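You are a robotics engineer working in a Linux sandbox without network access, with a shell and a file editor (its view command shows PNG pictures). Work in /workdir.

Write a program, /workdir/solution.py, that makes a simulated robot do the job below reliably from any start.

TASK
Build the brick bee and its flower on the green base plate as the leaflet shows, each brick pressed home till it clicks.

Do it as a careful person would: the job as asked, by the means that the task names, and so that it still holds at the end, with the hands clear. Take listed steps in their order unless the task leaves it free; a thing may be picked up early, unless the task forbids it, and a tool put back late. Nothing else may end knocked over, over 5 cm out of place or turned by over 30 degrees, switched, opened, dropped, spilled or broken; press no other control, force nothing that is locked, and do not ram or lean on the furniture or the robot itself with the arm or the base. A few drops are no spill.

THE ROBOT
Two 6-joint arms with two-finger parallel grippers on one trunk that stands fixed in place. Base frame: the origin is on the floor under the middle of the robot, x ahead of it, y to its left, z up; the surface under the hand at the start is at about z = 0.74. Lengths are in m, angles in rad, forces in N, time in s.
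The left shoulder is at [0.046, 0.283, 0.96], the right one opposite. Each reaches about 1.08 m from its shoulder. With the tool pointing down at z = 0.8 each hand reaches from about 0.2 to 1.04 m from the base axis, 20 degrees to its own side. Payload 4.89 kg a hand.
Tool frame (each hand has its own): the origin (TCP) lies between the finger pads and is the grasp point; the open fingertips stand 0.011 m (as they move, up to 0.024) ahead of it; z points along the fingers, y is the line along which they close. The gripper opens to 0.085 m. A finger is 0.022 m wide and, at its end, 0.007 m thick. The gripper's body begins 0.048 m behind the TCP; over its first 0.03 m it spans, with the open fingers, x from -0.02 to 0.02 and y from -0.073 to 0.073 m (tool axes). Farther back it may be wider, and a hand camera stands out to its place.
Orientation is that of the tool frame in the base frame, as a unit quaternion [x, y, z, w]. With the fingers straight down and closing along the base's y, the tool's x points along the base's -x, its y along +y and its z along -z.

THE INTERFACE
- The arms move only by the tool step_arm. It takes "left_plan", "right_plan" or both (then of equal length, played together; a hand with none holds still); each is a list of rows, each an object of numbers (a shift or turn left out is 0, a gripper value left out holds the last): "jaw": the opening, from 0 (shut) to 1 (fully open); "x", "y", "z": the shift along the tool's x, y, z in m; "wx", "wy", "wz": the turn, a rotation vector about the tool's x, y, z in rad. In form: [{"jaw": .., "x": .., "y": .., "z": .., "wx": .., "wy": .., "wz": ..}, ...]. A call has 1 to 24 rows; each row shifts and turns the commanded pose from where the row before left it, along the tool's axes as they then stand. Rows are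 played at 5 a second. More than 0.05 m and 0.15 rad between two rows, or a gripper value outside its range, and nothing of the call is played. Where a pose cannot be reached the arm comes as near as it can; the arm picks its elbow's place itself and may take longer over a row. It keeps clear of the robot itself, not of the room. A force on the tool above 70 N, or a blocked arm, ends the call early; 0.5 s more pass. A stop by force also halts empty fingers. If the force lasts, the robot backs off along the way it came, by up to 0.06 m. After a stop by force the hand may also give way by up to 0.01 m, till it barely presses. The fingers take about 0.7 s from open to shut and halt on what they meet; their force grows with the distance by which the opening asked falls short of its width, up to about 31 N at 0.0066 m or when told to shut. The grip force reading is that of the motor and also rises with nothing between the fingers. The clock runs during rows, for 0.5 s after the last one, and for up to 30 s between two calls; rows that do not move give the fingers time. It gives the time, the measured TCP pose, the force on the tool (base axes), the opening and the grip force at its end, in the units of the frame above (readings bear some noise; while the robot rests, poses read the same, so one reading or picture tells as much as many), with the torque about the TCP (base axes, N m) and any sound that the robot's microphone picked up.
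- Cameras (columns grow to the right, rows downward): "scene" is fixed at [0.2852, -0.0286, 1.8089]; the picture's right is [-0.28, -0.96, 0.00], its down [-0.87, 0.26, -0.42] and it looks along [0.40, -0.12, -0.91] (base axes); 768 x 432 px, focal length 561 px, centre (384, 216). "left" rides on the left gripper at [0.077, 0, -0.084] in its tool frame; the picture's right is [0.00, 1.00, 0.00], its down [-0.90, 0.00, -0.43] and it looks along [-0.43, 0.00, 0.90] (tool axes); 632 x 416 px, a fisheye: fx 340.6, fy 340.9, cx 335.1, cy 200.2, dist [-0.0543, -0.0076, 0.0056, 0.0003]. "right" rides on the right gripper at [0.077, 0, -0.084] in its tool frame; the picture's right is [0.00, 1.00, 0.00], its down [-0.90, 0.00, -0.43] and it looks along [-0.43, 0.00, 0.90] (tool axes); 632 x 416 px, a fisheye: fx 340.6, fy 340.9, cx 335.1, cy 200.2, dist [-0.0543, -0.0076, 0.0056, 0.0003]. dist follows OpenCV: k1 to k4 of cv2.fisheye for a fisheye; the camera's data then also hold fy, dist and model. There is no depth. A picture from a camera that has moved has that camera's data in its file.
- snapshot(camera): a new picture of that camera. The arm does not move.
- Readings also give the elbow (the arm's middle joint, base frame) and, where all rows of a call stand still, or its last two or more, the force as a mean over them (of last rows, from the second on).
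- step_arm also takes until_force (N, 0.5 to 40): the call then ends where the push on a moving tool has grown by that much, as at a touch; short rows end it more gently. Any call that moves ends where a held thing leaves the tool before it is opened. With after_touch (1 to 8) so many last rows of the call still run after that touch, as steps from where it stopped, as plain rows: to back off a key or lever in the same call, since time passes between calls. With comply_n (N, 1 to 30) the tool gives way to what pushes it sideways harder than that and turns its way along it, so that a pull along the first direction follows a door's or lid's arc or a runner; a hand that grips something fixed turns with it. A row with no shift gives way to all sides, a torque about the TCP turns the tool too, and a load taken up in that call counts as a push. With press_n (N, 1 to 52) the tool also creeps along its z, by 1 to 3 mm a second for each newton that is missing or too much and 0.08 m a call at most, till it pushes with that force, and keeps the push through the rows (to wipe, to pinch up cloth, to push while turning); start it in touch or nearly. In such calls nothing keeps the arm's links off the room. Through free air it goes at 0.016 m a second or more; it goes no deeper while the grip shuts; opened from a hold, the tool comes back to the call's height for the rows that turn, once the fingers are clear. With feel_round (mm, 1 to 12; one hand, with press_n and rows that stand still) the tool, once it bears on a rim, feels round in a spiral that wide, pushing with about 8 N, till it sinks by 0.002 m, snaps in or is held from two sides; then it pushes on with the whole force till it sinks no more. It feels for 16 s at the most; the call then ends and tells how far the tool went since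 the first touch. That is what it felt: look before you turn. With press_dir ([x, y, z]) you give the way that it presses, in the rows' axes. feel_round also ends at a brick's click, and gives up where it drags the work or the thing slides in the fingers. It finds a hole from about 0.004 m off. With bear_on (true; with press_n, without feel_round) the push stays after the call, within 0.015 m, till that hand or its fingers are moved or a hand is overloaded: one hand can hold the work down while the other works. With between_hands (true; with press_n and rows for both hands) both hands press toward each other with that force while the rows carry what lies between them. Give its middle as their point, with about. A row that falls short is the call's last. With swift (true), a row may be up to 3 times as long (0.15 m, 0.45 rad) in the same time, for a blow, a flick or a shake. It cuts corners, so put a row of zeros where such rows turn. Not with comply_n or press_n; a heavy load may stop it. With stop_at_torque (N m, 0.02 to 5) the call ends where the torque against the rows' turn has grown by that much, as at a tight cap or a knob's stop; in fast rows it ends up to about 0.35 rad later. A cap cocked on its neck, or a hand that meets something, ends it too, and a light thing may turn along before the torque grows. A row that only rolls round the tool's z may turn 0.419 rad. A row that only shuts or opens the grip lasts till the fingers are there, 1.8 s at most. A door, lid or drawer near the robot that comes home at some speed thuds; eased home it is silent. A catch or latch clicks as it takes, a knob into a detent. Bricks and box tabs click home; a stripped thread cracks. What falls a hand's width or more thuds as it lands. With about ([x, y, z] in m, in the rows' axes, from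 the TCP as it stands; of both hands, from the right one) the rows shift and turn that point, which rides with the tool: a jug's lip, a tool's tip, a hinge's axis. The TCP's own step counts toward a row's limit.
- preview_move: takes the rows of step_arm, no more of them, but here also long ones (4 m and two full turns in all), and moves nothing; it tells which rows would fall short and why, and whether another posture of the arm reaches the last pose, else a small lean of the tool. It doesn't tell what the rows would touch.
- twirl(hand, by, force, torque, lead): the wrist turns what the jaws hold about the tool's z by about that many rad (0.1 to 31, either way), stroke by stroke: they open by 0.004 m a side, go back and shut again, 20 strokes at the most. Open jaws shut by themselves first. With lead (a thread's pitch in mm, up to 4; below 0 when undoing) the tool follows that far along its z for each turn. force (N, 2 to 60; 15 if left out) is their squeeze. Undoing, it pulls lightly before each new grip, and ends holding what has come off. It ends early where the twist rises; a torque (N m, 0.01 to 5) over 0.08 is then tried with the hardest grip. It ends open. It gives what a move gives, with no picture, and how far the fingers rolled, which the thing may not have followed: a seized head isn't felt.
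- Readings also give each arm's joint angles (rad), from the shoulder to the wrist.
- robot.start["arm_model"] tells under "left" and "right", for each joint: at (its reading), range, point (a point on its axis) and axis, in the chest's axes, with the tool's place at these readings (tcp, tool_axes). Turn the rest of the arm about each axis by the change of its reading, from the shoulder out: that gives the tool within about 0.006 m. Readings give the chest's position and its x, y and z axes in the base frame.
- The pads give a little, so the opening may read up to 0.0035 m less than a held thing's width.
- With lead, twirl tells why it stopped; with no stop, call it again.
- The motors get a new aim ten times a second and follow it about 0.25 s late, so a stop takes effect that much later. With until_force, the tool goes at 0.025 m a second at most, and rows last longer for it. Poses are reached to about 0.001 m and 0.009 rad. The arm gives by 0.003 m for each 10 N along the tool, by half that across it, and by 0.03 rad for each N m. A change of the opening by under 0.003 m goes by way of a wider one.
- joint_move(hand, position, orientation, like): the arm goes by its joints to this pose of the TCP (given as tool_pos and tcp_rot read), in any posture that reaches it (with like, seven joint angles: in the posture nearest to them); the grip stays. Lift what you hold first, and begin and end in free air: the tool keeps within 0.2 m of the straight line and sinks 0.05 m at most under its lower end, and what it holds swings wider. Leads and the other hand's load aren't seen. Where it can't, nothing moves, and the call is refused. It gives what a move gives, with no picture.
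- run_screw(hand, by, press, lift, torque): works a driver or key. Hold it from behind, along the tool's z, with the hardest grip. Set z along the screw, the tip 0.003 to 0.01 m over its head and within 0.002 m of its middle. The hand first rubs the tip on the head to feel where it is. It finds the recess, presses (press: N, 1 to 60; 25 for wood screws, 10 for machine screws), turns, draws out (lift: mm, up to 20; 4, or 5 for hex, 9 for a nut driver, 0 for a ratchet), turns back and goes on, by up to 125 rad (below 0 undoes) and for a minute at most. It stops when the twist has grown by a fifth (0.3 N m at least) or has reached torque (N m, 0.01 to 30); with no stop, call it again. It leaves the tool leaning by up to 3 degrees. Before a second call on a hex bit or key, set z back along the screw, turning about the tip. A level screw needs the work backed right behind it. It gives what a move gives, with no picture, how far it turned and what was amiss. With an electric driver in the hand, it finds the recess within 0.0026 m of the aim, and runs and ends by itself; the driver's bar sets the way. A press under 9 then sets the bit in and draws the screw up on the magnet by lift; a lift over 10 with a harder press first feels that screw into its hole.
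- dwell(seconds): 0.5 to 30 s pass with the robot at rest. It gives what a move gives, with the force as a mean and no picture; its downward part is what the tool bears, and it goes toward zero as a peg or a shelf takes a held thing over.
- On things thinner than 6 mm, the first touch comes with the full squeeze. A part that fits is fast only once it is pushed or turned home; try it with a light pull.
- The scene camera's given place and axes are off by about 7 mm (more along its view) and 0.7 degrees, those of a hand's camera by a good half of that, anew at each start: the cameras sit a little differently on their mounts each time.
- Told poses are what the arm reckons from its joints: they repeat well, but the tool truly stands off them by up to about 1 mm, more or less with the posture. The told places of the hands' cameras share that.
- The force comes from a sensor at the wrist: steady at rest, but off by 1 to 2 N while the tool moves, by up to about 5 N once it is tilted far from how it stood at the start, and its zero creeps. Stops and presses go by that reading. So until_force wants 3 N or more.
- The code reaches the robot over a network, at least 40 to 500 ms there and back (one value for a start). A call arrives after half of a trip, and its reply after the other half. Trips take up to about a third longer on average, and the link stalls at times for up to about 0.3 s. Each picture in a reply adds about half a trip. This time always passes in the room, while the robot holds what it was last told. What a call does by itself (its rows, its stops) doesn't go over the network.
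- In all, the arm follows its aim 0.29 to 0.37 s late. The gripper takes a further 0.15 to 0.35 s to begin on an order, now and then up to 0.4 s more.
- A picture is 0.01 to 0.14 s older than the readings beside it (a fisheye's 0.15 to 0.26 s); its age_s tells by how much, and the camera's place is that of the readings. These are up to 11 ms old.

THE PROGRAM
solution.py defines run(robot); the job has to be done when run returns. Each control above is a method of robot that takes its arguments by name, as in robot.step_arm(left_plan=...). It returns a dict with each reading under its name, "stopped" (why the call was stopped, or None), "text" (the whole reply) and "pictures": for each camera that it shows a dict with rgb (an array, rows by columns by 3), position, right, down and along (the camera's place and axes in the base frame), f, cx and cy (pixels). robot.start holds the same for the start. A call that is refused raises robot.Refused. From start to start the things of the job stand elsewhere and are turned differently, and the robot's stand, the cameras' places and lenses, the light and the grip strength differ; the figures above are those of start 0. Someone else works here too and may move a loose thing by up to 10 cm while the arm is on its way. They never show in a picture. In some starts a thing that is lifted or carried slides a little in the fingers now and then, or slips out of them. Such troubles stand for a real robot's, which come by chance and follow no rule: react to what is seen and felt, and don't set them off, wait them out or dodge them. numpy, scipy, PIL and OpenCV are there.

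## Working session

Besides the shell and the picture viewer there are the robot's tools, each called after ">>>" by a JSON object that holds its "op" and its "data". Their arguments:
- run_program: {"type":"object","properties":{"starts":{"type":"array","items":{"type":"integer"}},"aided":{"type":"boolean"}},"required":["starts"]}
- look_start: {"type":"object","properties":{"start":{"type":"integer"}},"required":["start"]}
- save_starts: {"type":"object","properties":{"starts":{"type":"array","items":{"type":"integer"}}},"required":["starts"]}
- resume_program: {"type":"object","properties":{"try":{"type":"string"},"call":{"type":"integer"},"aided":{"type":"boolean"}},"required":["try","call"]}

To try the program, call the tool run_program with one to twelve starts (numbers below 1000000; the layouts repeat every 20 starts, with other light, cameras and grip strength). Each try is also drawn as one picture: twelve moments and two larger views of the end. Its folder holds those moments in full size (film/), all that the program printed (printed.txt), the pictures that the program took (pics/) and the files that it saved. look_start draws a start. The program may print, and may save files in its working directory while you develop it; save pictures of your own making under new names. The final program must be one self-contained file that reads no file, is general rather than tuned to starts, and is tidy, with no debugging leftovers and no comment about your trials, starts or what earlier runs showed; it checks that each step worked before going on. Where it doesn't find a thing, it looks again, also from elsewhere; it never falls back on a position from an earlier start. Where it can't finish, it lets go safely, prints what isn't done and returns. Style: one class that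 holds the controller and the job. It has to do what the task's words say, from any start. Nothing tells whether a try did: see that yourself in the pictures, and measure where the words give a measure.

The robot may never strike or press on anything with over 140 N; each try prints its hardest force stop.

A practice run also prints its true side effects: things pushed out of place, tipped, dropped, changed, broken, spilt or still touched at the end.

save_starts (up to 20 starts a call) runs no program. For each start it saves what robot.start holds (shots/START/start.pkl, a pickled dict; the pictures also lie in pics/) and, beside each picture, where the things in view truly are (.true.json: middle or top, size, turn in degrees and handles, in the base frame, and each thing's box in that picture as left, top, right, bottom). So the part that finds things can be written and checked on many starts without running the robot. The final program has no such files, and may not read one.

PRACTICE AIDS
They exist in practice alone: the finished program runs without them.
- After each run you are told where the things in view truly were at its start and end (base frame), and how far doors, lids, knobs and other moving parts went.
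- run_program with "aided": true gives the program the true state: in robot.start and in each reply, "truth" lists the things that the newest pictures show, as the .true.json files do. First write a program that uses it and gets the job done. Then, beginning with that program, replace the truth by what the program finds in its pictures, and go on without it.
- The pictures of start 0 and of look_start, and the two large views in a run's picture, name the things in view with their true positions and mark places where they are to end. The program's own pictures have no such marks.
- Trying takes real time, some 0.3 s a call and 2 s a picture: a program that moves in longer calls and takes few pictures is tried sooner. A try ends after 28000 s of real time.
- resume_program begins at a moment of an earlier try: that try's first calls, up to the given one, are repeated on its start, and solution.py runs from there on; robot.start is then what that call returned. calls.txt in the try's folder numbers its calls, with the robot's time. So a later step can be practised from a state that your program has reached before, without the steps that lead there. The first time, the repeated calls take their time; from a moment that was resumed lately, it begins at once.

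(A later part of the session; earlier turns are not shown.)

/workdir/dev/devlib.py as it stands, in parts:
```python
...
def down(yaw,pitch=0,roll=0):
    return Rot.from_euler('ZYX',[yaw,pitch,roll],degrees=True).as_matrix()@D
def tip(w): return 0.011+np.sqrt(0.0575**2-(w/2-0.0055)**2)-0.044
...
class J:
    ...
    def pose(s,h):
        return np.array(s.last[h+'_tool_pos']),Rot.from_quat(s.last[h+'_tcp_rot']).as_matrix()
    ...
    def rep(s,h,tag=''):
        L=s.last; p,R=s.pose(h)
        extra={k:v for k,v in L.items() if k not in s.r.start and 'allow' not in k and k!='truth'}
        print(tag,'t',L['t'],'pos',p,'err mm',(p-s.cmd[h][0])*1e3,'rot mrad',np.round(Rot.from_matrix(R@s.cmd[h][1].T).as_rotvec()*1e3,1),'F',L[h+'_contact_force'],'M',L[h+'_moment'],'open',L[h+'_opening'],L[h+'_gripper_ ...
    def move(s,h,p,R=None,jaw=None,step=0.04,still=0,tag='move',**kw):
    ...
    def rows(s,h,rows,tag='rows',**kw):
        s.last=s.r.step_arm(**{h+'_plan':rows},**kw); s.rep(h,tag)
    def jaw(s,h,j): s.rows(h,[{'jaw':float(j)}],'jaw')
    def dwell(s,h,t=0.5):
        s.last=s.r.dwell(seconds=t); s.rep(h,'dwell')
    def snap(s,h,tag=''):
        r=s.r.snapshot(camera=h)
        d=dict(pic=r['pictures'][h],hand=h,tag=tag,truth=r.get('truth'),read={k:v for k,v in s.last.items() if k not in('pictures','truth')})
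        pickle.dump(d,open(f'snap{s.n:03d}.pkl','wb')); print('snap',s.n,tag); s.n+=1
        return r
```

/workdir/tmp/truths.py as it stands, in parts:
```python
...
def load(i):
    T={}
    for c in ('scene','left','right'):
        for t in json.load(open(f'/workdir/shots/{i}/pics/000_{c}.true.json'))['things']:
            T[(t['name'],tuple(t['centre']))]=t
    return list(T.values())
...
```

```bash
cd /workdir; grep -v '^\[' runs/004_start9/printed.txt | cut -c1-130 | head -40; cat > dev/sheet.py <<'E'
import cv2, numpy as np, pickle, sys
def sheet(ims,fn,cols=3,gamma=1.0):
    ims=list(ims)
    while len(ims)%cols: ims.append(ims[0]*0)
    o=np.vstack([np.hstack(ims[k:k+cols]) for k in range(0,len(ims),cols)])
    if gamma!=1: o=(255*(o/255.)**gamma).astype(np.uint8)
    cv2.imwrite(fn,o[:,:,::-1] if o.ndim==3 else o)
def ld(run,i):
    import glob
    return pickle.load(open(glob.glob(f'/workdir/runs/{run:03d}_*')[0]+f'/snap{i:03d}.pkl','rb'))
E
cd dev; python3 -c "
from sheet import *
sheet([ld(4,i)['pic']['rgb'] for i in range(6)],'../tmp/a.png',2)
sheet([cv2.resize(ld(4,i)['pic']['rgb'][130:370,215:455],None,fx=1.3,fy=1.3,interpolation=cv2.INTER_CUBIC) for i in range(7,24)],'../tmp/b.png',5,0.7)
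"
```

```text
<class 'list'> 16
move t 2.6 pos [0.5001 0.4495 1.0489] err mm [ 0.1 -0.5 -1.1] rot mrad [-4. -2.  0.] F [-0.6, -0.3, -0.7] M [0.06, -0.11, -0.01] o
move t 4.9 pos [ 0.6198 -0.0949  0.8949] err mm [-0.7   0.1  -0.85] rot mrad [-2.  2.  2.] F [0.3, -0.3, 0.0] M [0.04, 0.06, 0.02]
dwell t 6.0 pos [ 0.6206 -0.095   0.8952] err mm [ 0.1   0.   -0.55] rot mrad [0. 0. 2.] F [0.1, 0.0, -0.3] M [0.0, 0.03, 0.01] op
snap 0 cal
move t 7.7 pos [ 0.6556 -0.0951  0.8234] err mm [ 0.7  -0.1  -0.11] rot mrad [0. 2. 2.] F [-0.2, 0.0, 0.1] M [0.0, -0.03, 0.02] op
dwell t 8.8 pos [ 0.6553 -0.0952  0.8233] err mm [ 0.4  -0.2  -0.21] rot mrad [0. 0. 2.] F [-0.1, 0.0, 0.0] M [-0.01, -0.02, 0.02]
snap 1 cal
move t 11.9 pos [ 0.6519 -0.0993  0.8229] err mm [ 0.2228 -0.4592 -0.61  ] rot mrad [-0.2  2.8 -3.2] F [-0.2, 0.2, -0.5] M [-0.03,
dwell t 13.0 pos [ 0.6519 -0.0993  0.8229] err mm [ 0.2228 -0.4592 -0.61  ] rot mrad [-0.2  2.8 -0.4] F [0.1, 0.3, -0.3] M [-0.03,
snap 2 cal
move t 17.9 pos [ 0.652  -0.0912  0.8231] err mm [ 0.3228 -0.0408 -0.41  ] rot mrad [0.  0.  0.4] F [0.0, -0.6, -0.6] M [0.1, 0.0,
dwell t 19.1 pos [ 0.652  -0.0912  0.823 ] err mm [ 0.3228 -0.0408 -0.51  ] rot mrad [0.  0.  1.7] F [0.2, -0.2, -0.6] M [0.05, 0.
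snap 3 cal
move t 22.2 pos [ 0.6841 -0.0948  0.8155] err mm [0.1892 0.2    0.1508] rot mrad [-0.4  1.2 -2. ] F [-0.1, -0.3, 0.2] M [0.03, -0.
dwell t 23.4 pos [ 0.6841 -0.0948  0.8155] err mm [0.1892 0.2    0.1508] rot mrad [-0.4  1.2 -2. ] F [0.0, 0.0, 0.6] M [-0.01, -0.
snap 4 cal
move t 25.4 pos [ 0.6628 -0.1282  0.824 ] err mm [-0.1666 -0.0076 -0.1695] rot mrad [-1.5 -4.1 -1. ] F [-2.2, 1.1, -1.2] M [-0.07,
dwell t 26.5 pos [ 0.6628 -0.1281  0.824 ] err mm [-0.1666  0.0924 -0.1695] rot mrad [-1.4 -2.1 -0.6] F [-2.2, 0.3, -1.6] M [0.04,
snap 5 cal
move t 28.8 pos [ 0.6634 -0.0617  0.8239] err mm [ 0.4334  0.1076 -0.2695] rot mrad [-2.4 -6.1  1.8] F [1.9, -1.2, 1.2] M [0.22, 0
dwell t 30.0 pos [ 0.6633 -0.0618  0.8241] err mm [ 0.3334  0.0076 -0.0695] rot mrad [-2.4 -6.1  1.8] F [2.2, -1.2, 1.0] M [0.22, 
snap 6 cal
move t 33.5 pos [ 0.6372 -0.4687  0.8098] err mm [-0.8  0.3  0.8] rot mrad [-4.3 -1.2  1.7] F [-0.3, 0.2, -0.1] M [-0.03, -0.01, 0
snap 7 black two-by-four brick
move t 37.3 pos [ 0.4542 -0.0289  0.8091] err mm [0.2 1.1 0.1] rot mrad [-3.8 -2.4 -3.1] F [0.2, -0.3, -0.4] M [0.06, 0.03, 0.0] o
snap 8 light green round brick
move t 39.7 pos [ 0.3735 -0.2101  0.8091] err mm [-0.5  0.9  0.1] rot mrad [-2.8 -3.4 -4.2] F [0.4, 0.3, -0.4] M [-0.03, 0.07, 0.0
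snap 9 pink round brick
move t 43.2 pos [0.7039 0.0737 0.8084] err mm [-0.1  0.7 -0.6] rot mrad [-4.1 -1.7 -0.4] F [0.2, -0.4, -0.5] M [0.06, 0.02, 0.01] 
snap 10 black two-by-eight building plate
move t 46.1 pos [ 0.4584 -0.0919  0.8089] err mm [ 0.4  1.1 -0.1] rot mrad [-1.4  4.2  2.2] F [0.3, -0.1, -0.6] M [0.01, 0.04, 0.0
snap 11 yellow two-by-two brick
move t 48.5 pos [ 0.5132 -0.2836  0.8091] err mm [0.2 0.4 0.1] rot mrad [0.6 4.  2.2] F [0.1, 0.4, 0.0] M [-0.06, 0.04, 0.0] open 
snap 12 black two-by-two brick
move t 51.2 pos [ 0.3872 -0.0428  0.8088] err mm [ 0.2  1.2 -0.2] rot mrad [ 1.5 -2.4 -1.3] F [-0.1, -0.3, -0.3] M [0.05, -0.01, -
snap 13 yellow two-by-two brick
move t 53.8 pos [ 0.4097 -0.2746  0.8092] err mm [-0.3  1.4  0.2] rot mrad [ 1.7 -4.1 -2.6] F [-0.2, -0.1, -0.9] M [0.02, -0.01, -
snap 14 brown two-by-two brick
move t 55.9 pos [ 0.4164 -0.1441  0.8089] err mm [-0.6  0.9 -0.1] rot mrad [-2.   0.   0.9] F [0.1, -0.4, -0.3] M [0.06, 0.01, 0.0
```

View /workdir/tmp/a.png

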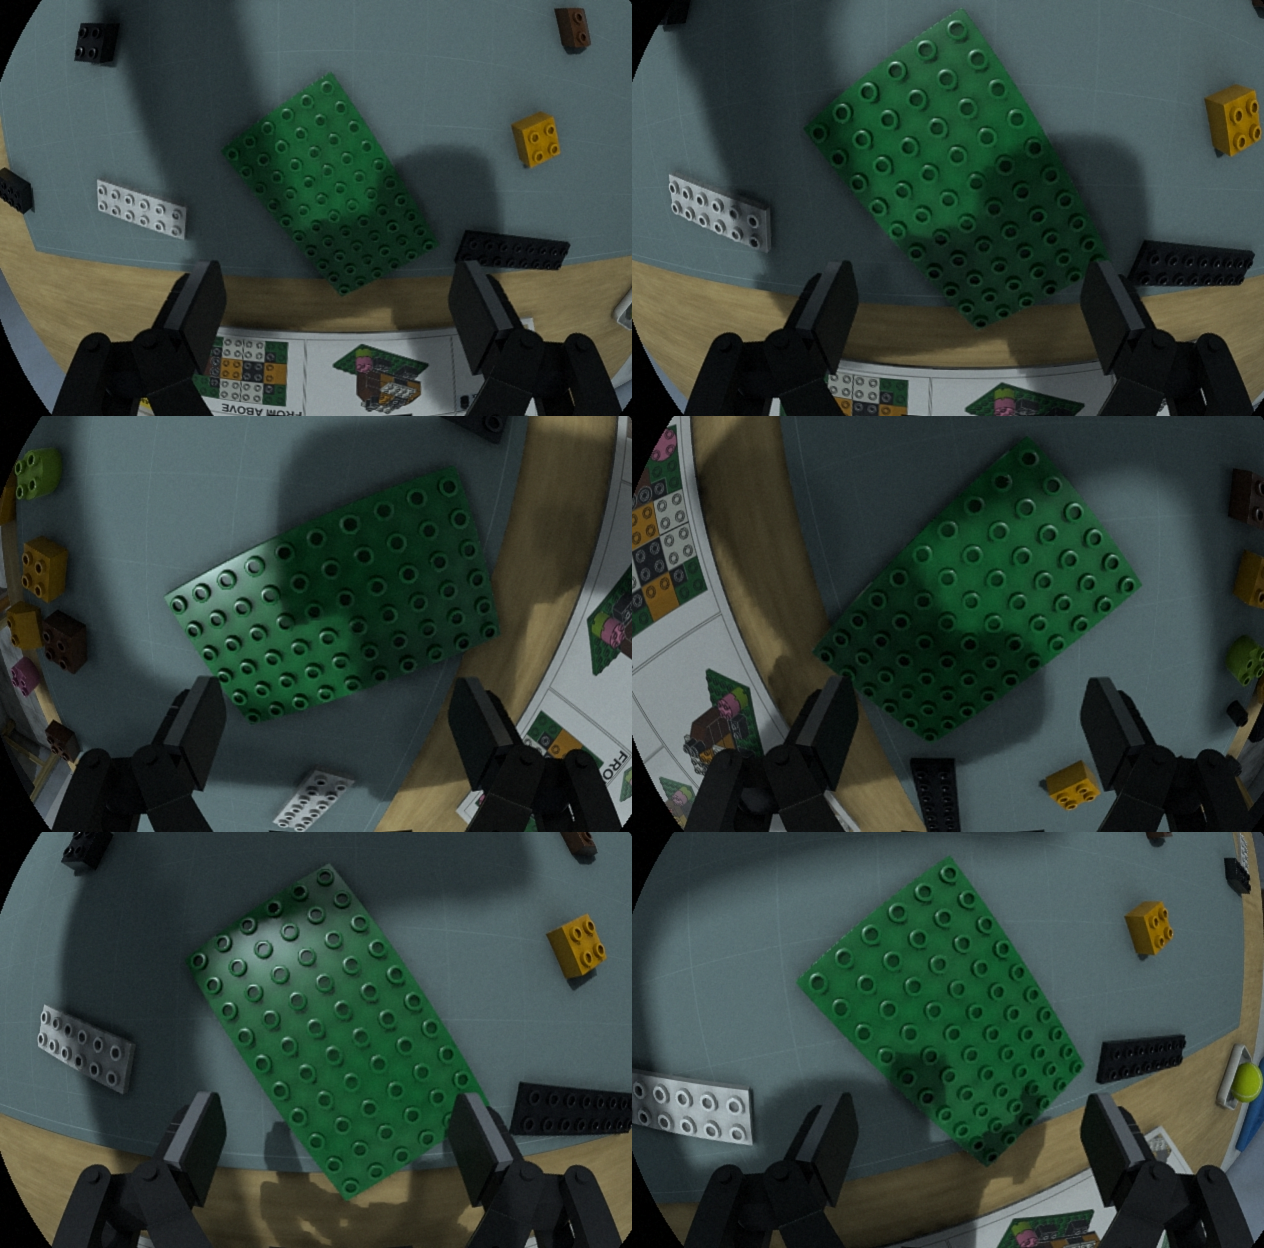

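View /workdir/tmp/b.png

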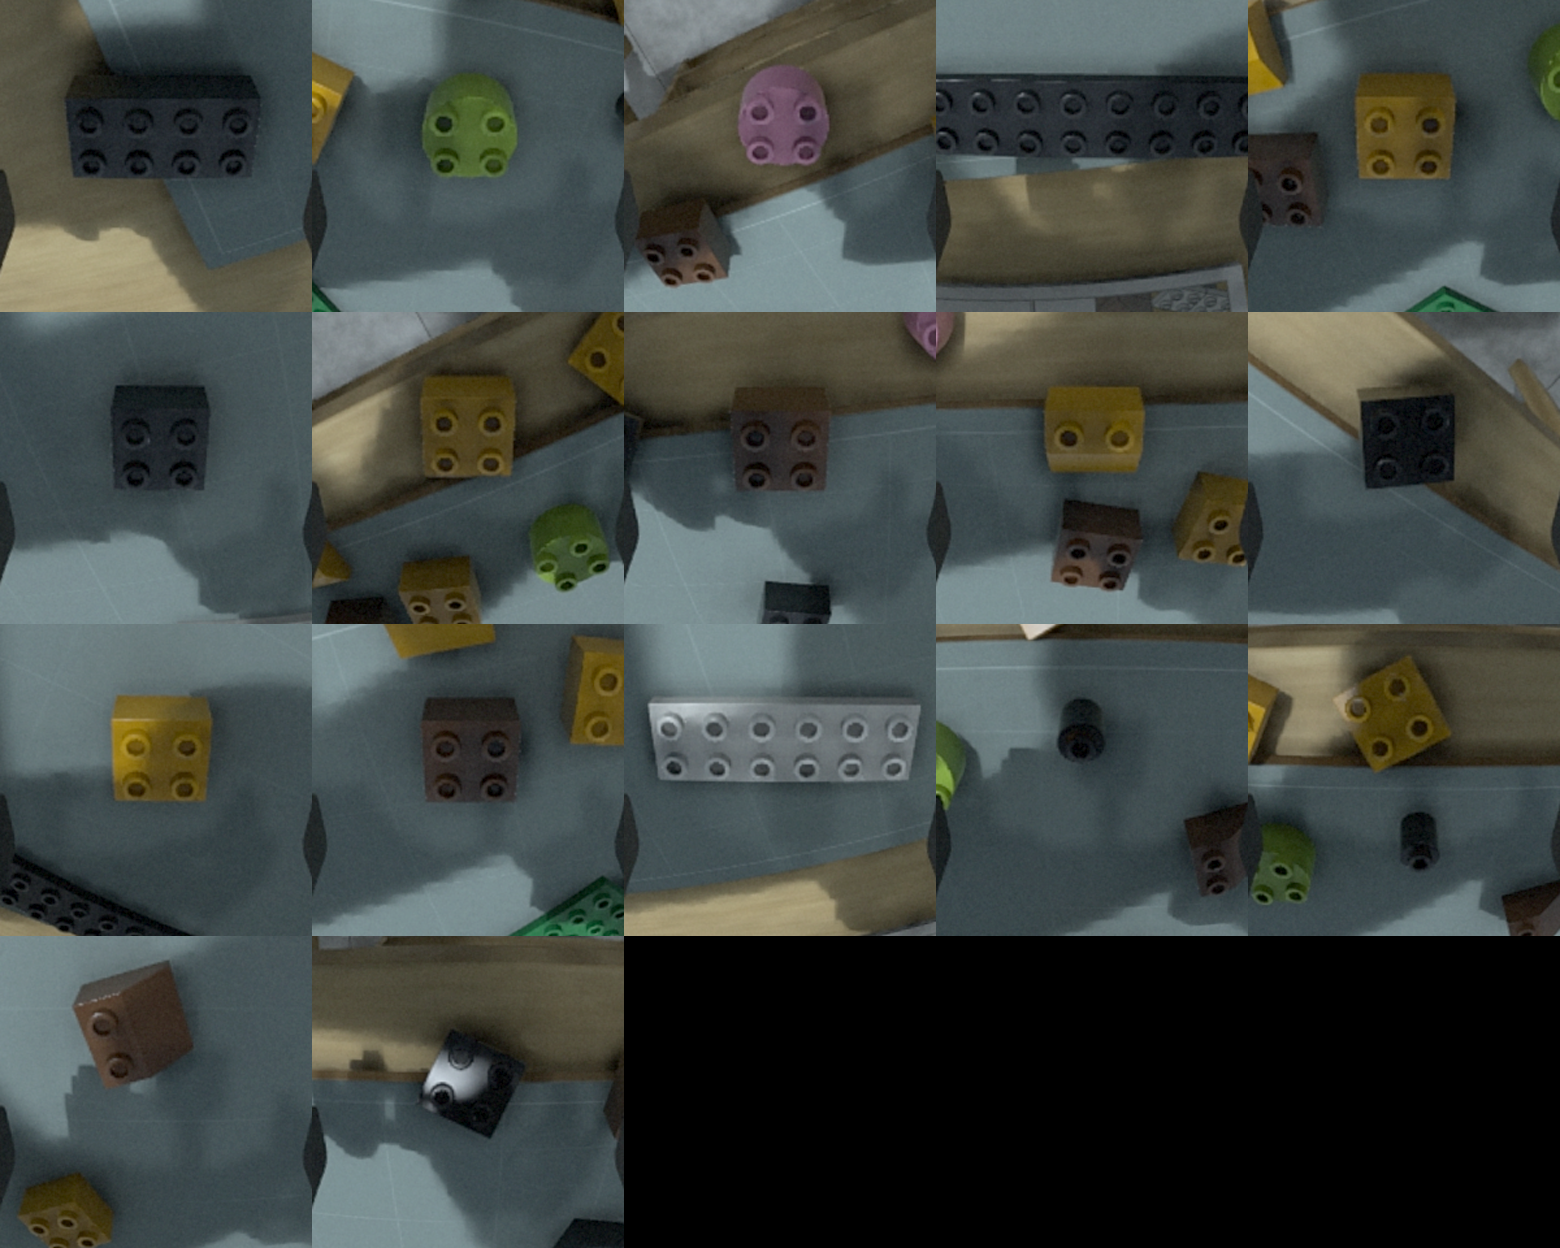

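```bash
cd /workdir; cat > solution.py <<'E'
import sys; sys.path.insert(0,'/workdir/dev')
from devlib import *
def run(robot):
    j=J(robot)
    j.move('left',[0.5,0.45,1.05],D)
    h='right'
    zg=0.749+0.007+tip(0.032)
    j.move(h,[0.595,0.058,0.83],down(27),jaw=0.6)
    j.move(h,[0.595,0.058,zg],still=2); j.snap(h,'around')
    j.jaw(h,0); j.snap(h,'shut')
    j.move(h,[0.595,0.058,zg+0.04]); j.snap(h,'lift')
    j.move(h,[0.651,-0.095,zg+0.04],down(34),still=2); j.snap(h,'over')
    j.move(h,[0.651,-0.095,zg+0.0064+0.007],still=2); j.snap(h,'low')
    print('home z',zg+0.0064)
    for k in range(20):
        j.move(h,[0.651,-0.095,zg+0.0064+0.006-k*0.001],still=2)
        if 'click' in j.last['text']: print(j.last['text'][-300:])
        if j.last[h+'_contact_force'][2]>45: break
    j.snap(h,'pressed')
    j.move(h,[0.651,-0.095,zg+0.0064],still=2)
    j.jaw(h,0.6)
    j.move(h,[0.651,-0.095,zg+0.05],still=2)
    j.snap(h,'done')
E
```

```text
(no output)
```

>>> {"op": "run_program", "data": {"starts": [9], "aided": true}}

```text
start 9: the program ran to its end; ended at 48 s after 37 calls; force stops 0; side effects: none; picture: runs/005_start9/film.png
truly, at the start (base frame, m): green base plate middle [0.651, -0.095, 0.754], turned 34.0 degrees; black two-by-four brick middle [0.638, -0.469, 0.761], turned 68.0 degrees; black two-by-four brick middle [0.506, 0.315, 0.761], turned 81.0 degrees; light green round brick middle [0.454, -0.03, 0.761], turned -78.0 degrees; pink round brick middle [0.374, -0.211, 0.752], turned -116.0 degrees; black two-by-eight building plate middle [0.704, 0.073, 0.754], turned 82.0 degrees; yellow two-by-two brick middle [0.458, -0.093, 0.761], turned -106.0 degrees; black two-by-two brick middle [0.513,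 -0.284, 0.761], turned -106.0 degrees; yellow two-by-two brick middle [0.387, -0.044, 0.752], turned 153.0 degrees; brown two-by-two brick middle [0.41, -0.276, 0.761], turned -8.0 degrees; yellow two-by-two sloped brick middle [0.417, -0.145, 0.761], turned -2.0 degrees; black two-by-two brick middle [0.392, 0.145, 0.757], turned 129.0 degrees; yellow two-by-two brick middle [0.595, 0.058, 0.761], turned 27.0 degrees; brown two-by-two brick middle [0.469, -0.146, 0.761], turned 77.0 degrees; white two-by-six building plate middle [0.66, -0.265, 0.754], turned -106.0 degrees; white two-by-six building plate middle [0.454, 0.414, 0.745], turned -23.0 degrees
truly, at the end (base frame, m): green base plate middle [0.651, -0.095, 0.754], turned 34.0 degrees; black two-by-four brick middle [0.638, -0.469, 0.761], turned 68.0 degrees; black two-by-four brick middle [0.506, 0.315, 0.761], turned 81.0 degrees; light green round brick middle [0.454, -0.03, 0.761], turned -78.0 degrees; pink round brick middle [0.374, -0.211, 0.752], turned -116.0 degrees; black two-by-eight building plate middle [0.704, 0.073, 0.754], turned 82.0 degrees; yellow two-by-two brick middle [0.458, -0.093, 0.761], turned -106.0 degrees; black two-by-two brick middle [0.513, -0.284, 0.761], turned -106.0 degrees; yellow two-by-two brick middle [0.387, -0.044, 0.752], turned 153.0 degrees; brown two-by-two brick middle [0.41, -0.276, 0.761], turned -8.0 degrees; yellow two-by-two sloped brick middle [0.417, -0.145, 0.761], turned -2.0 degrees; black two-by-two brick middle [0.392, 0.145, 0.757], turned 129.0 degrees; yellow two-by-two brick middle [0.652, -0.096, 0.771], turned 34.0 degrees; brown two-by-two brick middle [0.469, -0.146, 0.761], turned 77.0 degrees; white two-by-six building plate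 middle [0.66, -0.265, 0.754], turned -106.0 degrees; white two-by-six building plate middle [0.454, 0.414, 0.745], turned -23.0 degrees
ve t 34.7 pos [ 0.6515 -0.0951  0.7892] err mm [ 0.5    -0.1    10.2668] rot mrad [ 7.5 -4.  -0.5] F [-2.6, -2.5, 21.6] M [0.16, 0.18, 0.04] open 0.0317 28.0 None {'left_mean force': [0.27, -0.54, -0.2], 'right_mean force': [-2.96, -2.36, 21.54]}
move t 36.1 pos [ 0.6516 -0.095   0.7891] err mm [ 0.6     0.     11.1668] rot mrad [ 5.6 -4.6 -0.5] F [-3.3, -2.3, 23.9] M [0.09, 0.16, 0.03] open 0.0317 27.6 None {'left_mean force': [0.23, -0.28, -0.12], 'right_mean force': [-3.6, -2.43, 23.78]}
move t 37.5 pos [ 0.6517 -0.0949  0.7891] err mm [ 0.7     0.1    12.1668] rot mrad [ 5.  -2.7 -0.5] F [-3.8, -2.4, 25.9] M [0.03, 0.2, 0.03] open 0.0317 27.4 None {'left_mean force': [-0.03, -0.08, -0.23], 'right_mean force': [-4.17, -2.46, 25.94]}
move t 38.9 pos [ 0.6518 -0.0949  0.7891] err mm [ 0.8     0.1    13.1668] rot mrad [ 3.1 -3.2 -0.5] F [-4.6, -2.6, 28.1] M [0.0, 0.19, 0.04] open 0.0317 28.0 None {'left_mean force': [0.15, -0.45, -0.52], 'right_mean force': [-4.83, -2.62, 28.2]}
move t 40.2 pos [ 0.6522 -0.095   0.789 ] err mm [ 1.2     0.     14.0668] rot mrad [ 3.1 -3.2 -0.5] F [-5.0, -2.7, 29.9] M [-0.01, 0.16, 0.03] open 0.0317 27.6 None {'left_mean force': [0.75, -0.37, -0.73], 'right_mean force': [-5.23, -2.88, 30.13]}
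move t 41.6 pos [ 0.6524 -0.0947  0.7881] err mm [ 1.4     0.3    14.1668] rot mrad [ 3.7 -5.2 -0.5] F [-5.3, -3.0, 30.7] M [0.04, 0.15, 0.03] open 0.0317 27.9 None {'left_mean force': [1.05, -0.66, -0.73], 'right_mean force': [-5.42, -3.08, 30.64]}
move t 43.0 pos [ 0.6525 -0.0946  0.7876] err mm [ 1.5     0.4    14.6668] rot mrad [ 4.8 -9.  -0.5] F [-3.4, -2.8, 30.7] M [0.08, 0.1, 0.01] open 0.0317 27.3 None {'left_mean force': [1.04, -0.4, -0.74], 'right_mean force': [-3.52, -2.68, 30.88]}
snap 5 pressed
move t 44.5 pos [ 0.6521 -0.095   0.7877] err mm [1.1    0.     1.7668] rot mrad [ 3.7 -5.2 -0.5] F [1.3, -0.2, 4.2] M [0.07, -0.04, 0.01] open 0.0317 28.4 None {'left_mean force': [0.02, 0.72, -0.49], 'right_mean force': [2.19, 1.29, 4.95]}
jaw t 46.4 pos [ 0.6521 -0.095   0.7877] err mm [1.1    0.     1.7668] rot mrad [ 3.7 -5.2 -0.5] F [-0.1, -0.3, -0.3] M [0.03, 0.0, 0.0] open 0.0517 0.1 None {'left_mean force': [-0.26, 0.39, -0.66], 'right_mean force': [0.2, -0.36, -0.18]}
move t 47.9 pos [ 0.6511 -0.0953  0.8294] err mm [ 0.1    -0.3    -0.1332] rot mrad [ 1.3  2.5 -0.5] F [0.3, 0.1, -0.7] M [-0.01, 0.04, -0.01] open 0.0517 0.0 None {'left_mean force': [0.31, -0.35, 0.13], 'right_mean force': [-0.1, -0.21, -0.44]}
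snap 6 done
```

```bash
cd /workdir; sed -i "s/and 'allow' not in k and k!='truth'/and 'allow' not in k and 'mean' not in k and k!='truth'/" dev/devlib.py; sed -e "s/{'left_mean.*//" -e 's/rot mrad \[[^]]*\]//' -e 's/  */ /g' runs/005_start9/printed.txt | head -30; cd dev; python3 -c "
from sheet import *
sheet([ld(5,i)['pic']['rgb'][:,60:580] for i in (0,1,3,4,5,6)],'../tmp/a.png',3,0.7)
"
```

```text
move t 2.6 pos [0.5001 0.4495 1.0489] err mm [ 0.1 -0.5 -1.1] F [-0.6, -0.3, -0.7] M [0.06, -0.11, -0.01] open 0.0851 0.0 None {}
move t 5.6 pos [0.5952 0.0581 0.8295] err mm [ 0.2 0.1 -0.5] F [-0.1, -0.5, -0.4] M [0.08, 0.0, 0.02] open 0.0513 0.0 None {}
move t 7.3 pos [0.5957 0.0578 0.7792] err mm [ 0.7 -0.2 -0.3332] F [0.1, -0.2, 0.4] M [0.03, 0.01, 0.02] open 0.0513 0.0 None 
snap 0 around
jaw t 9.8 pos [0.5957 0.0578 0.7794] err mm [ 0.7 -0.2 -0.1332] F [-0.3, -0.1, 0.1] M [0.01, -0.05, 0.02] open 0.0317 27.4 None 
snap 1 shut
move t 11.1 pos [0.5955 0.0578 0.8192] err mm [ 0.5 -0.2 -0.3332] F [0.3, -0.1, -0.6] M [0.02, 0.06, 0.0] open 0.0317 27.5 None {}
snap 2 lift
move t 13.5 pos [ 0.6507 -0.0956 0.8193] err mm [-0.3 -0.6 -0.2332] F [-0.2, 0.0, -0.9] M [0.02, -0.02, 0.0] open 0.0317 28.0 None 
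snap 3 over
move t 15.0 pos [ 0.6508 -0.0955 0.7927] err mm [-0.2 -0.5 -0.2332] F [0.2, 0.2, -0.6] M [-0.02, 0.03, 0.01] open 0.0317 27.8 None 
snap 4 low
home z 0.7859331761004102
move t 16.5 pos [ 0.6507 -0.0955 0.7916] err mm [-0.3 -0.5 -0.3332] F [0.4, 0.3, -0.1] M [-0.02, 0.08, 0.01] open 0.0317 27.9 None 
move t 17.9 pos [ 0.6511 -0.0954 0.7907] err mm [ 0.1 -0.4 -0.2332] F [0.1, -0.2, -0.7] M [0.04, 0.01, 0.01] open 0.0317 27.4 None 
move t 19.3 pos [ 0.6508 -0.0955 0.7898] err mm [-0.2 -0.5 -0.1332] F [0.0, 0.0, -0.6] M [0.05, 0.02, 0.01] open 0.0317 28.1 None 
move t 20.7 pos [ 0.6508 -0.0955 0.7898] err mm [-0.2 -0.5 0.8668] F [0.2, -0.1, 1.9] M [0.03, 0.06, 0.0] open 0.0317 28.0 None 
move t 22.1 pos [ 0.6509 -0.0955 0.7898] err mm [-0.1 -0.5 1.8668] F [-0.4, -0.7, 4.5] M [0.08, 0.11, 0.02] open 0.0317 27.8 None 
move t 23.5 pos [ 0.6509 -0.0955 0.7897] err mm [-0.1 -0.5 2.7668] F [-0.9, -1.0, 6.4] M [0.1, 0.11, 0.04] open 0.0317 28.1 None 
move t 24.9 pos [ 0.651 -0.0955 0.7897] err mm [ 0. -0.5 3.7668] F [-1.4, -1.2, 8.7] M [0.11, 0.15, 0.05] open 0.0317 27.7 None 
move t 26.3 pos [ 0.651 -0.0954 0.7897] err mm [ 0. -0.4 4.7668] F [-2.5, -1.8, 10.8] M [0.17, 0.11, 0.04] open 0.0317 28.0 None 
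move t 27.7 pos [ 0.6511 -0.0954 0.7897] err mm [ 0.1 -0.4 5.7668] F [-3.1, -2.2, 12.9] M [0.2, 0.09, 0.06] open 0.0317 27.8 None 
move t 29.1 pos [ 0.6512 -0.0954 0.7896] err mm [ 0.2 -0.4 6.6668] F [-3.8, -2.7, 15.7] M [0.24, 0.11, 0.06] open 0.0317 27.6 None 
move t 30.5 pos [ 0.6514 -0.0952 0.7894] err mm [ 0.4 -0.2 7.4668] F [-4.1, -2.9, 17.0] M [0.23, 0.13, 0.07] open 0.0317 28.0 None 
move t 31.9 pos [ 0.6514 -0.0952 0.7892] err mm [ 0.4 -0.2 8.2668] F [-2.4, -2.2, 18.9] M [0.16, 0.1, 0.06] open 0.0317 27.6 None 
move t 33.3 pos [ 0.6515 -0.0951 0.7892] err mm [ 0.5 -0.1 9.2668] F [-2.3, -2.0, 19.3] M [0.17, 0.1, 0.04] open 0.0317 27.4 None 
move t 34.7 pos [ 0.6515 -0.0951 0.7892] err mm [ 0.5 -0.1 10.2668] F [-2.6, -2.5, 21.6] M [0.16, 0.18, 0.04] open 0.0317 28.0 None 
move t 36.1 pos [ 0.6516 -0.095 0.7891] err mm [ 0.6 0. 11.1668] F [-3.3, -2.3, 23.9] M [0.09, 0.16, 0.03] open 0.0317 27.6 None 
move t 37.5 pos [ 0.6517 -0.0949 0.7891] err mm [ 0.7 0.1 12.1668] F [-3.8, -2.4, 25.9] M [0.03, 0.2, 0.03] open 0.0317 27.4 None 
move t 38.9 pos [ 0.6518 -0.0949 0.7891] err mm [ 0.8 0.1 13.1668] F [-4.6, -2.6, 28.1] M [0.0, 0.19, 0.04] open 0.0317 28.0 None 
```

View /workdir/tmp/a.png

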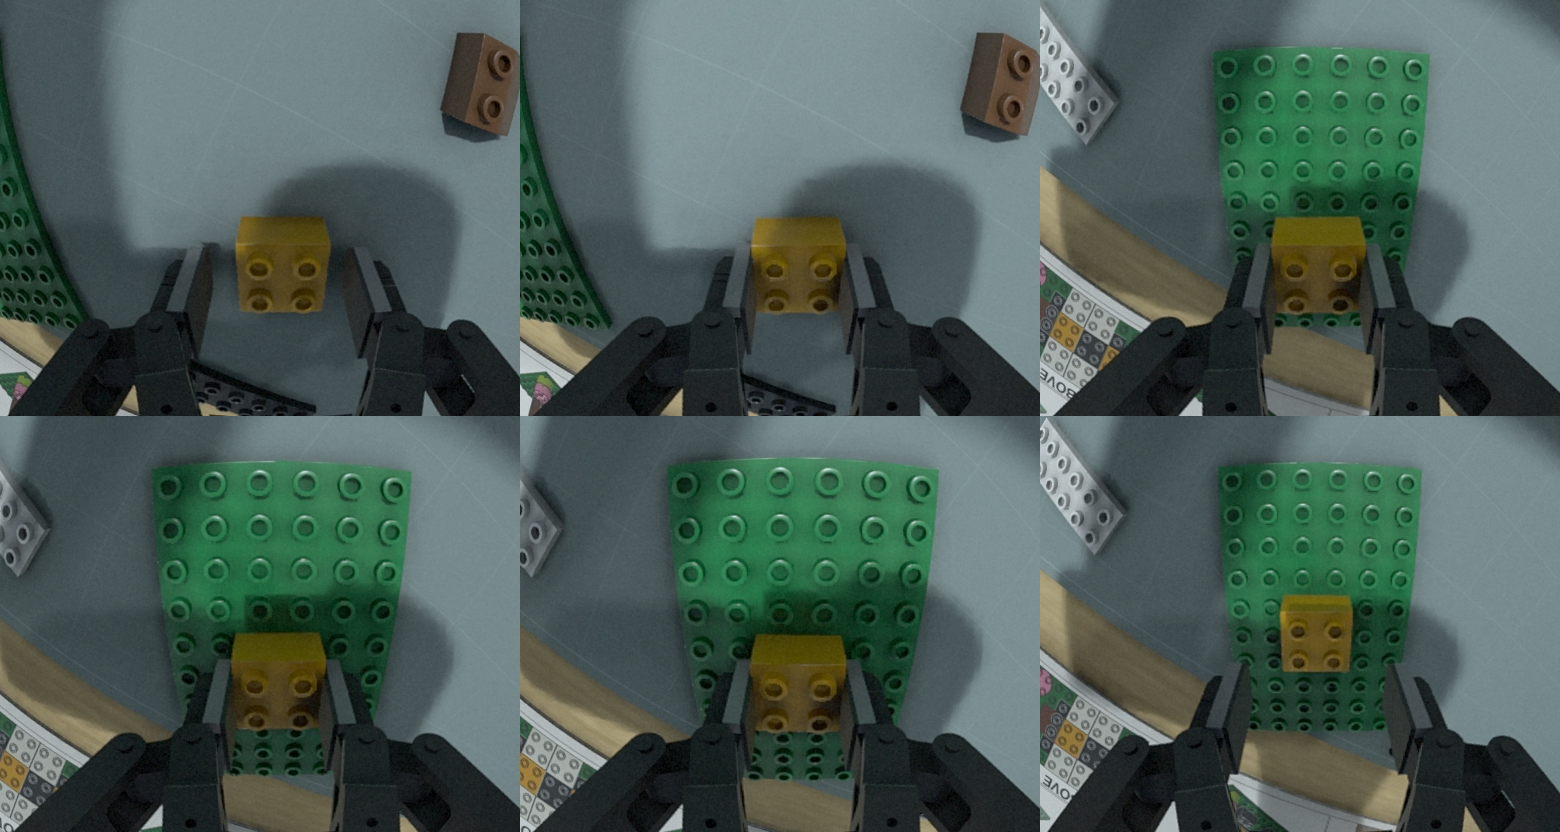

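```bash
cd /workdir; head -14 runs/005_start9/calls.txt; cat > solution.py <<'E'
import sys; sys.path.insert(0,'/workdir/dev')
from devlib import *
def run(robot):
    j=J(robot)
    h='right'
    zg=0.749+0.007+tip(0.032)
    print('home z',zg+0.0064)
    j.rows(h,[{'z':0.002}]*4,until_force=3)
    print(j.last['text'][-200:])
    j.rows(h,[{'z':0.0}]*3,press_n=25,feel_round=3)
    print(j.last['text'][-400:])
    j.snap(h,'pressed')
    j.dwell(h)
    j.rows(h,[{'z':0.0}]*3)
    j.jaw(h,0.6)
    j.rows(h,[{'z':-0.02}]*2)
    j.snap(h,'done')
E
```

```text
1 2.6 s step_arm
2 5.6 s step_arm
3 7.3 s step_arm
4 7.5 s snapshot
5 9.8 s step_arm
6 9.9 s snapshot
7 11.1 s step_arm
8 11.2 s snapshot
9 13.5 s step_arm
10 13.6 s snapshot
11 15.0 s step_arm
12 15.1 s snapshot
13 16.5 s step_arm
14 17.9 s step_arm
```

>>> {"op": "resume_program", "data": {"try": "005_start9", "call": 11}}

```text
start 9: the program ran to its end; ended at 29 s after 8 calls; force stops 0; side effects: none; picture: runs/006_start9/film.png
truly, at the start (base frame, m): green base plate middle [0.651, -0.095, 0.754], turned 34.0 degrees; black two-by-four brick middle [0.638, -0.469, 0.761], turned 68.0 degrees; black two-by-four brick middle [0.506, 0.315, 0.761], turned 81.0 degrees; light green round brick middle [0.454, -0.03, 0.761], turned -78.0 degrees; pink round brick middle [0.374, -0.211, 0.752], turned -116.0 degrees; black two-by-eight building plate middle [0.704, 0.073, 0.754], turned 82.0 degrees; yellow two-by-two brick middle [0.458, -0.093, 0.761], turned -106.0 degrees; black two-by-two brick middle [0.513, -0.284, 0.761], turned -106.0 degrees; yellow two-by-two brick middle [0.387, -0.044, 0.752], turned 153.0 degrees; brown two-by-two brick middle [0.41, -0.276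, 0.761], turned -8.0 degrees; yellow two-by-two sloped brick middle [0.417, -0.145, 0.761], turned -2.0 degrees; black two-by-two brick middle [0.392, 0.145, 0.757], turned 129.0 degrees; yellow two-by-two brick middle [0.595, 0.058, 0.761], turned 27.0 degrees; brown two-by-two brick middle [0.469, -0.146, 0.761], turned 77.0 degrees; white two-by-six building plate middle [0.66, -0.265, 0.754], turned -106.0 degrees; white two-by-six building plate middle [0.454, 0.414, 0.745], turned -23.0 degrees
truly, at the end (base frame, m): green base plate middle [0.651, -0.1, 0.754], turned 34.0 degrees; black two-by-four brick middle [0.638, -0.469, 0.761], turned 68.0 degrees; black two-by-four brick middle [0.506, 0.315, 0.761], turned 81.0 degrees; light green round brick middle [0.454, -0.03, 0.761], turned -78.0 degrees; pink round brick middle [0.374, -0.211, 0.752], turned -116.0 degrees; black two-by-eight building plate middle [0.704, 0.073, 0.754], turned 82.0 degrees; yellow two-by-two brick middle [0.458, -0.093, 0.761], turned -106.0 degrees; black two-by-two brick middle [0.513, -0.284, 0.761], turned -106.0 degrees; yellow two-by-two brick middle [0.387, -0.044, 0.752], turned 153.0 degrees; brown two-by-two brick middle [0.41, -0.276, 0.761], turned -8.0 degrees; yellow two-by-two sloped brick middle [0.417, -0.145, 0.761], turned -2.0 degrees; black two-by-two brick middle [0.392, 0.145, 0.757], turned 129.0 degrees; yellow two-by-two brick middle [0.651, -0.1, 0.767], turned 34.0 degrees; brown two-by-two brick middle [0.469, -0.146, 0.761], turned 77.0 degrees; white two-by-six building plate middle [0.66, -0.265, 0.754], turned -106.0 degrees; white two-by-six building plate middle [0.454, 0.414, 0.745], turned -23.0 degrees
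home z 0.7859331761004102
rows t 16.4 pos [ 0.6509 -0.0953  0.7899] err mm [ 0.1 -0.1 -2.9] rot mrad [0. 0. 0.] F [0.2, 0.3, 0.7] M [0.0, 0.04, 0.01] open 0.0317 28.5 stopped in row 4 (right hand): the force on the tool changed by as much as was asked; the commanded pose now lies on the row's line, as far along as the tool got {'stopped in row 4 (right hand)': "the force on the tool changed by as much as was asked; the commanded pose now lies on the row's line, as far along as the tool got"}
.0], [0.0, 1.0, 0.0], [0.0, 0.0, 1.0]]
stopped in row 4 (right hand): the force on the tool changed by as much as was asked; the commanded pose now lies on the row's line, as far along as the tool got
rows t 24.0 pos [ 0.6516 -0.0998  0.7854] err mm [ 0.8 -4.6 -7.4] rot mrad [ 6.9 -2.1 -5.7] F [0.5, -0.1, 1.7] M [0.0, 0.04, 0.03] open 0.0317 27.7 stopped in row 3 (right hand): it sank and bears again, or is held from two sides; the commanded pose is now the measured one {'the right tool went since the first touch': [0.0006, -0.0043, -0.0046], 'heard': 'click', 'stopped in row 3 (right hand)': 'it sank and bears again, or is held from two sides; the commanded pose is now the measured one'}
 -0.336, 1.2901]
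right joints allow a turn about the tool's z of: [3.316, -2.618]
the right tool went since the first touch: [0.0006, -0.0043, -0.0046]
chest position: [0.0001, -0.0, 0.9598]
chest axes: [[1.0, 0.0, 0.0001], [0.0, 1.0, 0.0], [-0.0001, 0.0, 1.0]]
heard: click
stopped in row 3 (right hand): it sank and bears again, or is held from two sides; the commanded pose is now the measured one
snap 0 pressed
dwell t 25.3 pos [ 0.6516 -0.0998  0.7854] err mm [ 0.8 -4.6 -7.4] rot mrad [ 6.9 -2.1 -5.7] F [0.3, 0.0, -0.2] M [0.04, 0.06, 0.03] open 0.0317 28.0 None {}
rows t 26.7 pos [ 0.6516 -0.0998  0.7854] err mm [ 0.8 -4.6 -7.4] rot mrad [ 6.9 -2.1 -5.7] F [0.1, 0.0, -0.5] M [0.03, 0.04, 0.03] open 0.0317 27.5 None {}
jaw t 28.1 pos [ 0.6516 -0.0998  0.7854] err mm [ 0.8 -4.6 -7.4] rot mrad [ 6.9 -2.1 -5.7] F [0.1, 0.0, -0.1] M [0.03, 0.03, 0.01] open 0.0517 0.1 None {}
rows t 29.2 pos [ 0.6512 -0.0998  0.825 ] err mm [ 0.4 -4.6 32.2] rot mrad [ 5.  -2.7 -5.7] F [0.2, -0.1, -0.8] M [0.04, 0.03, -0.02] open 0.0517 0.0 None {}
snap 1 done
```

```bash
cd /workdir; cat > solution.py <<'E'
import sys; sys.path.insert(0,'/workdir/dev')
from devlib import *
def run(robot):
    j=J(robot)
    h='right'
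    zg=0.749+0.007+tip(0.032)
    R=down(34); rep=j.rep; j.rep=lambda *a:None
    eu=np.array([np.cos(np.radians(34)),np.sin(np.radians(34)),0]); ev=np.cross([0,0,1],eu)
    c=np.array([0.651,-0.095,0.7898])
    out=[]
    for du in np.arange(-1.5,1.6,0.5):
        for dv in np.arange(-1.5,1.6,0.5):
            q=c+(eu*du+ev*dv)*1e-3
            p=j.cmd[h][0].copy(); p[2]=0.792
            j.move(h,p,R)
            j.move(h,q+[0,0,0.002],R)
            j.move(h,q+[0,0,-0.003],R,step=0.002,still=2)
            e=(j.pose(h)[0]-c)*1e3
            F=np.array(j.last[h+'_mean force'])
            print('%5.2f %5.2f z %5.2f F %.1f %.1f %.1f'%(e@eu,e@ev,e[2],F@eu,F@ev,F[2]),j.last.get('heard'))
            if j.last.get('heard'): return
    print(' '*2000)
E
```

```text
(no output)
```

>>> {"op": "resume_program", "data": {"try": "005_start9", "call": 11}}

```text
start 9: the program ran to its end; ended at 200 s after 147 calls; force stops 0; side effects: bee is still touched; picture: runs/007_start9/film.png
truly, at the start (base frame, m): green base plate middle [0.651, -0.095, 0.754], turned 34.0 degrees; black two-by-four brick middle [0.638, -0.469, 0.761], turned 68.0 degrees; black two-by-four brick middle [0.506, 0.315, 0.761], turned 81.0 degrees; light green round brick middle [0.454, -0.03, 0.761], turned -78.0 degrees; pink round brick middle [0.374, -0.211, 0.752], turned -116.0 degrees; black two-by-eight building plate middle [0.704, 0.073, 0.754], turned 82.0 degrees; yellow two-by-two brick middle [0.458, -0.093, 0.761], turned -106.0 degrees; black two-by-two brick middle [0.513, -0.284, 0.761], turned -106.0 degrees; yellow two-by-two brick middle [0.387, -0.044, 0.752], turned 153.0 degrees; brown two-by-two brick middle [0.41, -0.276, 0.761], turned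 -8.0 degrees; yellow two-by-two sloped brick middle [0.417, -0.145, 0.761], turned -2.0 degrees; black two-by-two brick middle [0.392, 0.145, 0.757], turned 129.0 degrees; yellow two-by-two brick middle [0.595, 0.058, 0.761], turned 27.0 degrees; brown two-by-two brick middle [0.469, -0.146, 0.761], turned 77.0 degrees; white two-by-six building plate middle [0.66, -0.265, 0.754], turned -106.0 degrees; white two-by-six building plate middle [0.454, 0.414, 0.745], turned -23.0 degrees
truly, at the end (base frame, m): green base plate middle [0.653, -0.093, 0.754], turned 34.0 degrees; black two-by-four brick middle [0.639, -0.469, 0.761], turned 68.0 degrees; black two-by-four brick middle [0.506, 0.315, 0.761], turned 81.0 degrees; light green round brick middle [0.454, -0.03, 0.761], turned -78.0 degrees; pink round brick middle [0.374, -0.211, 0.752], turned -116.0 degrees; black two-by-eight building plate middle [0.704, 0.074, 0.754], turned 82.0 degrees; yellow two-by-two brick middle [0.458, -0.093, 0.761], turned -106.0 degrees; black two-by-two brick middle [0.513, -0.284, 0.761], turned -106.0 degrees; yellow two-by-two brick middle [0.387, -0.044, 0.752], turned 153.0 degrees; brown two-by-two brick middle [0.41, -0.276, 0.761], turned -8.0 degrees; yellow two-by-two sloped brick middle [0.417, -0.145, 0.761], turned -2.0 degrees; black two-by-two brick middle [0.392, 0.146, 0.757], turned 129.0 degrees; yellow two-by-two brick middle [0.652, -0.094, 0.771], turned 34.0 degrees; brown two-by-two brick middle [0.469, -0.146, 0.761], turned 77.0 degrees; white two-by-six building plate middle [0.66, -0.264, 0.754], turned -106.0 degrees; white two-by-six building plate middle [0.454, 0.414, 0.745], turned -23.0 degrees
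one
 1.46 -1.23 z -0.20 F -3.9 0.0 13.4 None
 1.49 -0.65 z -0.20 F -3.7 0.2 13.7 None
 1.22 -0.34 z -0.20 F -4.0 0.1 15.0 None
 1.14  0.08 z -0.20 F -4.2 0.2 15.3 None
 1.14  0.80 z -0.20 F -4.7 0.3 15.7 None
 1.66 -0.76 z -0.30 F -2.9 2.8 15.2 None
 1.80 -1.09 z -0.30 F -4.5 0.4 15.4 None
 1.85 -1.01 z -0.30 F -1.5 -0.6 14.7 None
 1.77 -0.95 z -0.30 F -2.8 -2.8 15.1 None
 1.66 -0.04 z -0.30 F -4.4 0.6 15.6 None
 1.67  0.32 z -0.40 F -4.7 0.6 15.3 None
 1.75  0.99 z -0.30 F -2.3 -0.7 14.8 None
```

```bash
cd /workdir; head -49 runs/007_start9/printed.txt
```

```text
-1.01 -2.21 z  0.20 F -1.8 -0.4 6.1 None
-1.42 -0.85 z  0.00 F -1.4 -0.3 6.3 None
-1.61 -0.96 z  0.10 F -1.9 0.1 6.3 None
-1.14 -0.08 z  0.00 F -1.9 -0.2 6.3 None
-1.00 -0.05 z -0.10 F -2.2 0.1 6.2 None
-1.66  0.76 z  0.00 F -1.9 0.1 6.4 None
-1.19  1.28 z -0.10 F -2.8 0.1 7.9 None
-0.70 -1.94 z  0.00 F -2.7 -0.4 8.5 None
-0.45 -1.02 z -0.10 F -2.5 -0.1 8.8 None
-1.25 -0.60 z -0.10 F -2.8 -0.2 8.5 None
-0.89  0.12 z  0.00 F -3.0 -0.1 8.2 None
-0.69 -0.13 z -0.20 F -2.9 -0.2 8.3 None
-0.99  1.03 z -0.10 F -2.9 0.1 8.3 None
-0.80  1.14 z -0.10 F -2.5 -0.4 8.3 None
-0.12 -1.97 z  0.00 F -2.9 -0.2 8.6 None
-0.48 -1.25 z -0.10 F -3.1 -0.5 8.5 None
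-0.25 -0.55 z -0.10 F -2.9 -0.6 8.4 None
-0.56 -0.47 z -0.10 F -3.1 -0.5 10.2 None
-0.14 -0.03 z -0.10 F -0.9 -1.2 9.6 None
-0.75  0.50 z -0.10 F -3.3 0.1 10.4 None
-0.08  1.50 z  0.00 F -3.4 -0.4 10.1 None
-0.32 -2.08 z -0.20 F -3.3 -0.3 10.3 None
 0.35 -1.08 z -0.20 F -3.3 -0.2 10.3 None
 0.44 -1.14 z -0.20 F -3.4 -0.3 10.5 None
 0.00  0.00 z -0.30 F -3.4 -0.7 10.5 None
 0.08 -0.06 z -0.30 F -3.4 -0.4 10.7 None
 0.48  0.88 z -0.20 F -3.8 -0.3 10.4 None
 0.31  1.00 z -0.20 F -3.3 -0.3 10.2 None
 0.49 -1.42 z -0.30 F -4.1 0.2 12.6 None
 0.57 -1.47 z -0.30 F -4.1 0.0 12.8 None
 0.97 -0.89 z -0.30 F -0.8 -1.1 12.3 None
 0.80 -0.78 z -0.40 F -4.1 -0.3 13.1 None
 0.78 -0.28 z -0.40 F -3.9 -0.2 13.0 None
 0.67  0.63 z -0.40 F -3.7 -0.1 13.3 None
 0.92  0.83 z -0.40 F -1.4 -1.0 12.5 None
 1.27 -1.34 z -0.20 F -3.9 0.1 13.4 None
 1.21 -1.78 z -0.30 F -3.9 -0.2 13.3 None
 1.46 -1.23 z -0.20 F -3.9 0.0 13.4 None
 1.49 -0.65 z -0.20 F -3.7 0.2 13.7 None
 1.22 -0.34 z -0.20 F -4.0 0.1 15.0 None
 1.14  0.08 z -0.20 F -4.2 0.2 15.3 None
 1.14  0.80 z -0.20 F -4.7 0.3 15.7 None
 1.66 -0.76 z -0.30 F -2.9 2.8 15.2 None
 1.80 -1.09 z -0.30 F -4.5 0.4 15.4 None
 1.85 -1.01 z -0.30 F -1.5 -0.6 14.7 None
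 1.77 -0.95 z -0.30 F -2.8 -2.8 15.1 None
 1.66 -0.04 z -0.30 F -4.4 0.6 15.6 None
 1.67  0.32 z -0.40 F -4.7 0.6 15.3 None
 1.75  0.99 z -0.30 F -2.3 -0.7 14.8 None
```

```bash
cd /workdir; cat > solution.py <<'E'
import sys; sys.path.insert(0,'/workdir/dev')
from devlib import *
def run(robot):
    j=J(robot)
    h='right'
    j.rep=lambda *a:None
    j.move(h,[0.7,-0.1,0.85],D,still=3)
    p0=j.pose(h)[0]
    for ax,i in (('x',0),('y',1),('z',2)):
        for d in (0.0002,-0.0002):
            o=[]
            for k in range(14):
                j.rows(h,[{ax:d}])
                o.append(np.round((j.pose(h)[0]-p0)*1e3,1))
            print(ax,d); print(np.array(o).T)
    o=[]
    for k in range(6):
        j.rows(h,[{'y':0.00004}]*24); o.append(np.round((j.pose(h)[0]-p0)*1e3,1))
    print(np.array(o).T)
    for d in (0.002,-0.002):
        o=[]
        for k in range(14):
            j.rows(h,[{'wz':d}]); o.append(j.last[h+'_joint angles'][6])
        print(o)
    for d in (0.002,-0.002):
        o=[]
        for k in range(14):
            j.rows(h,[{'wx':d}]); o.append(j.last[h+'_joint angles'][5])
        print(o)
E
```

```text
(no output)
```

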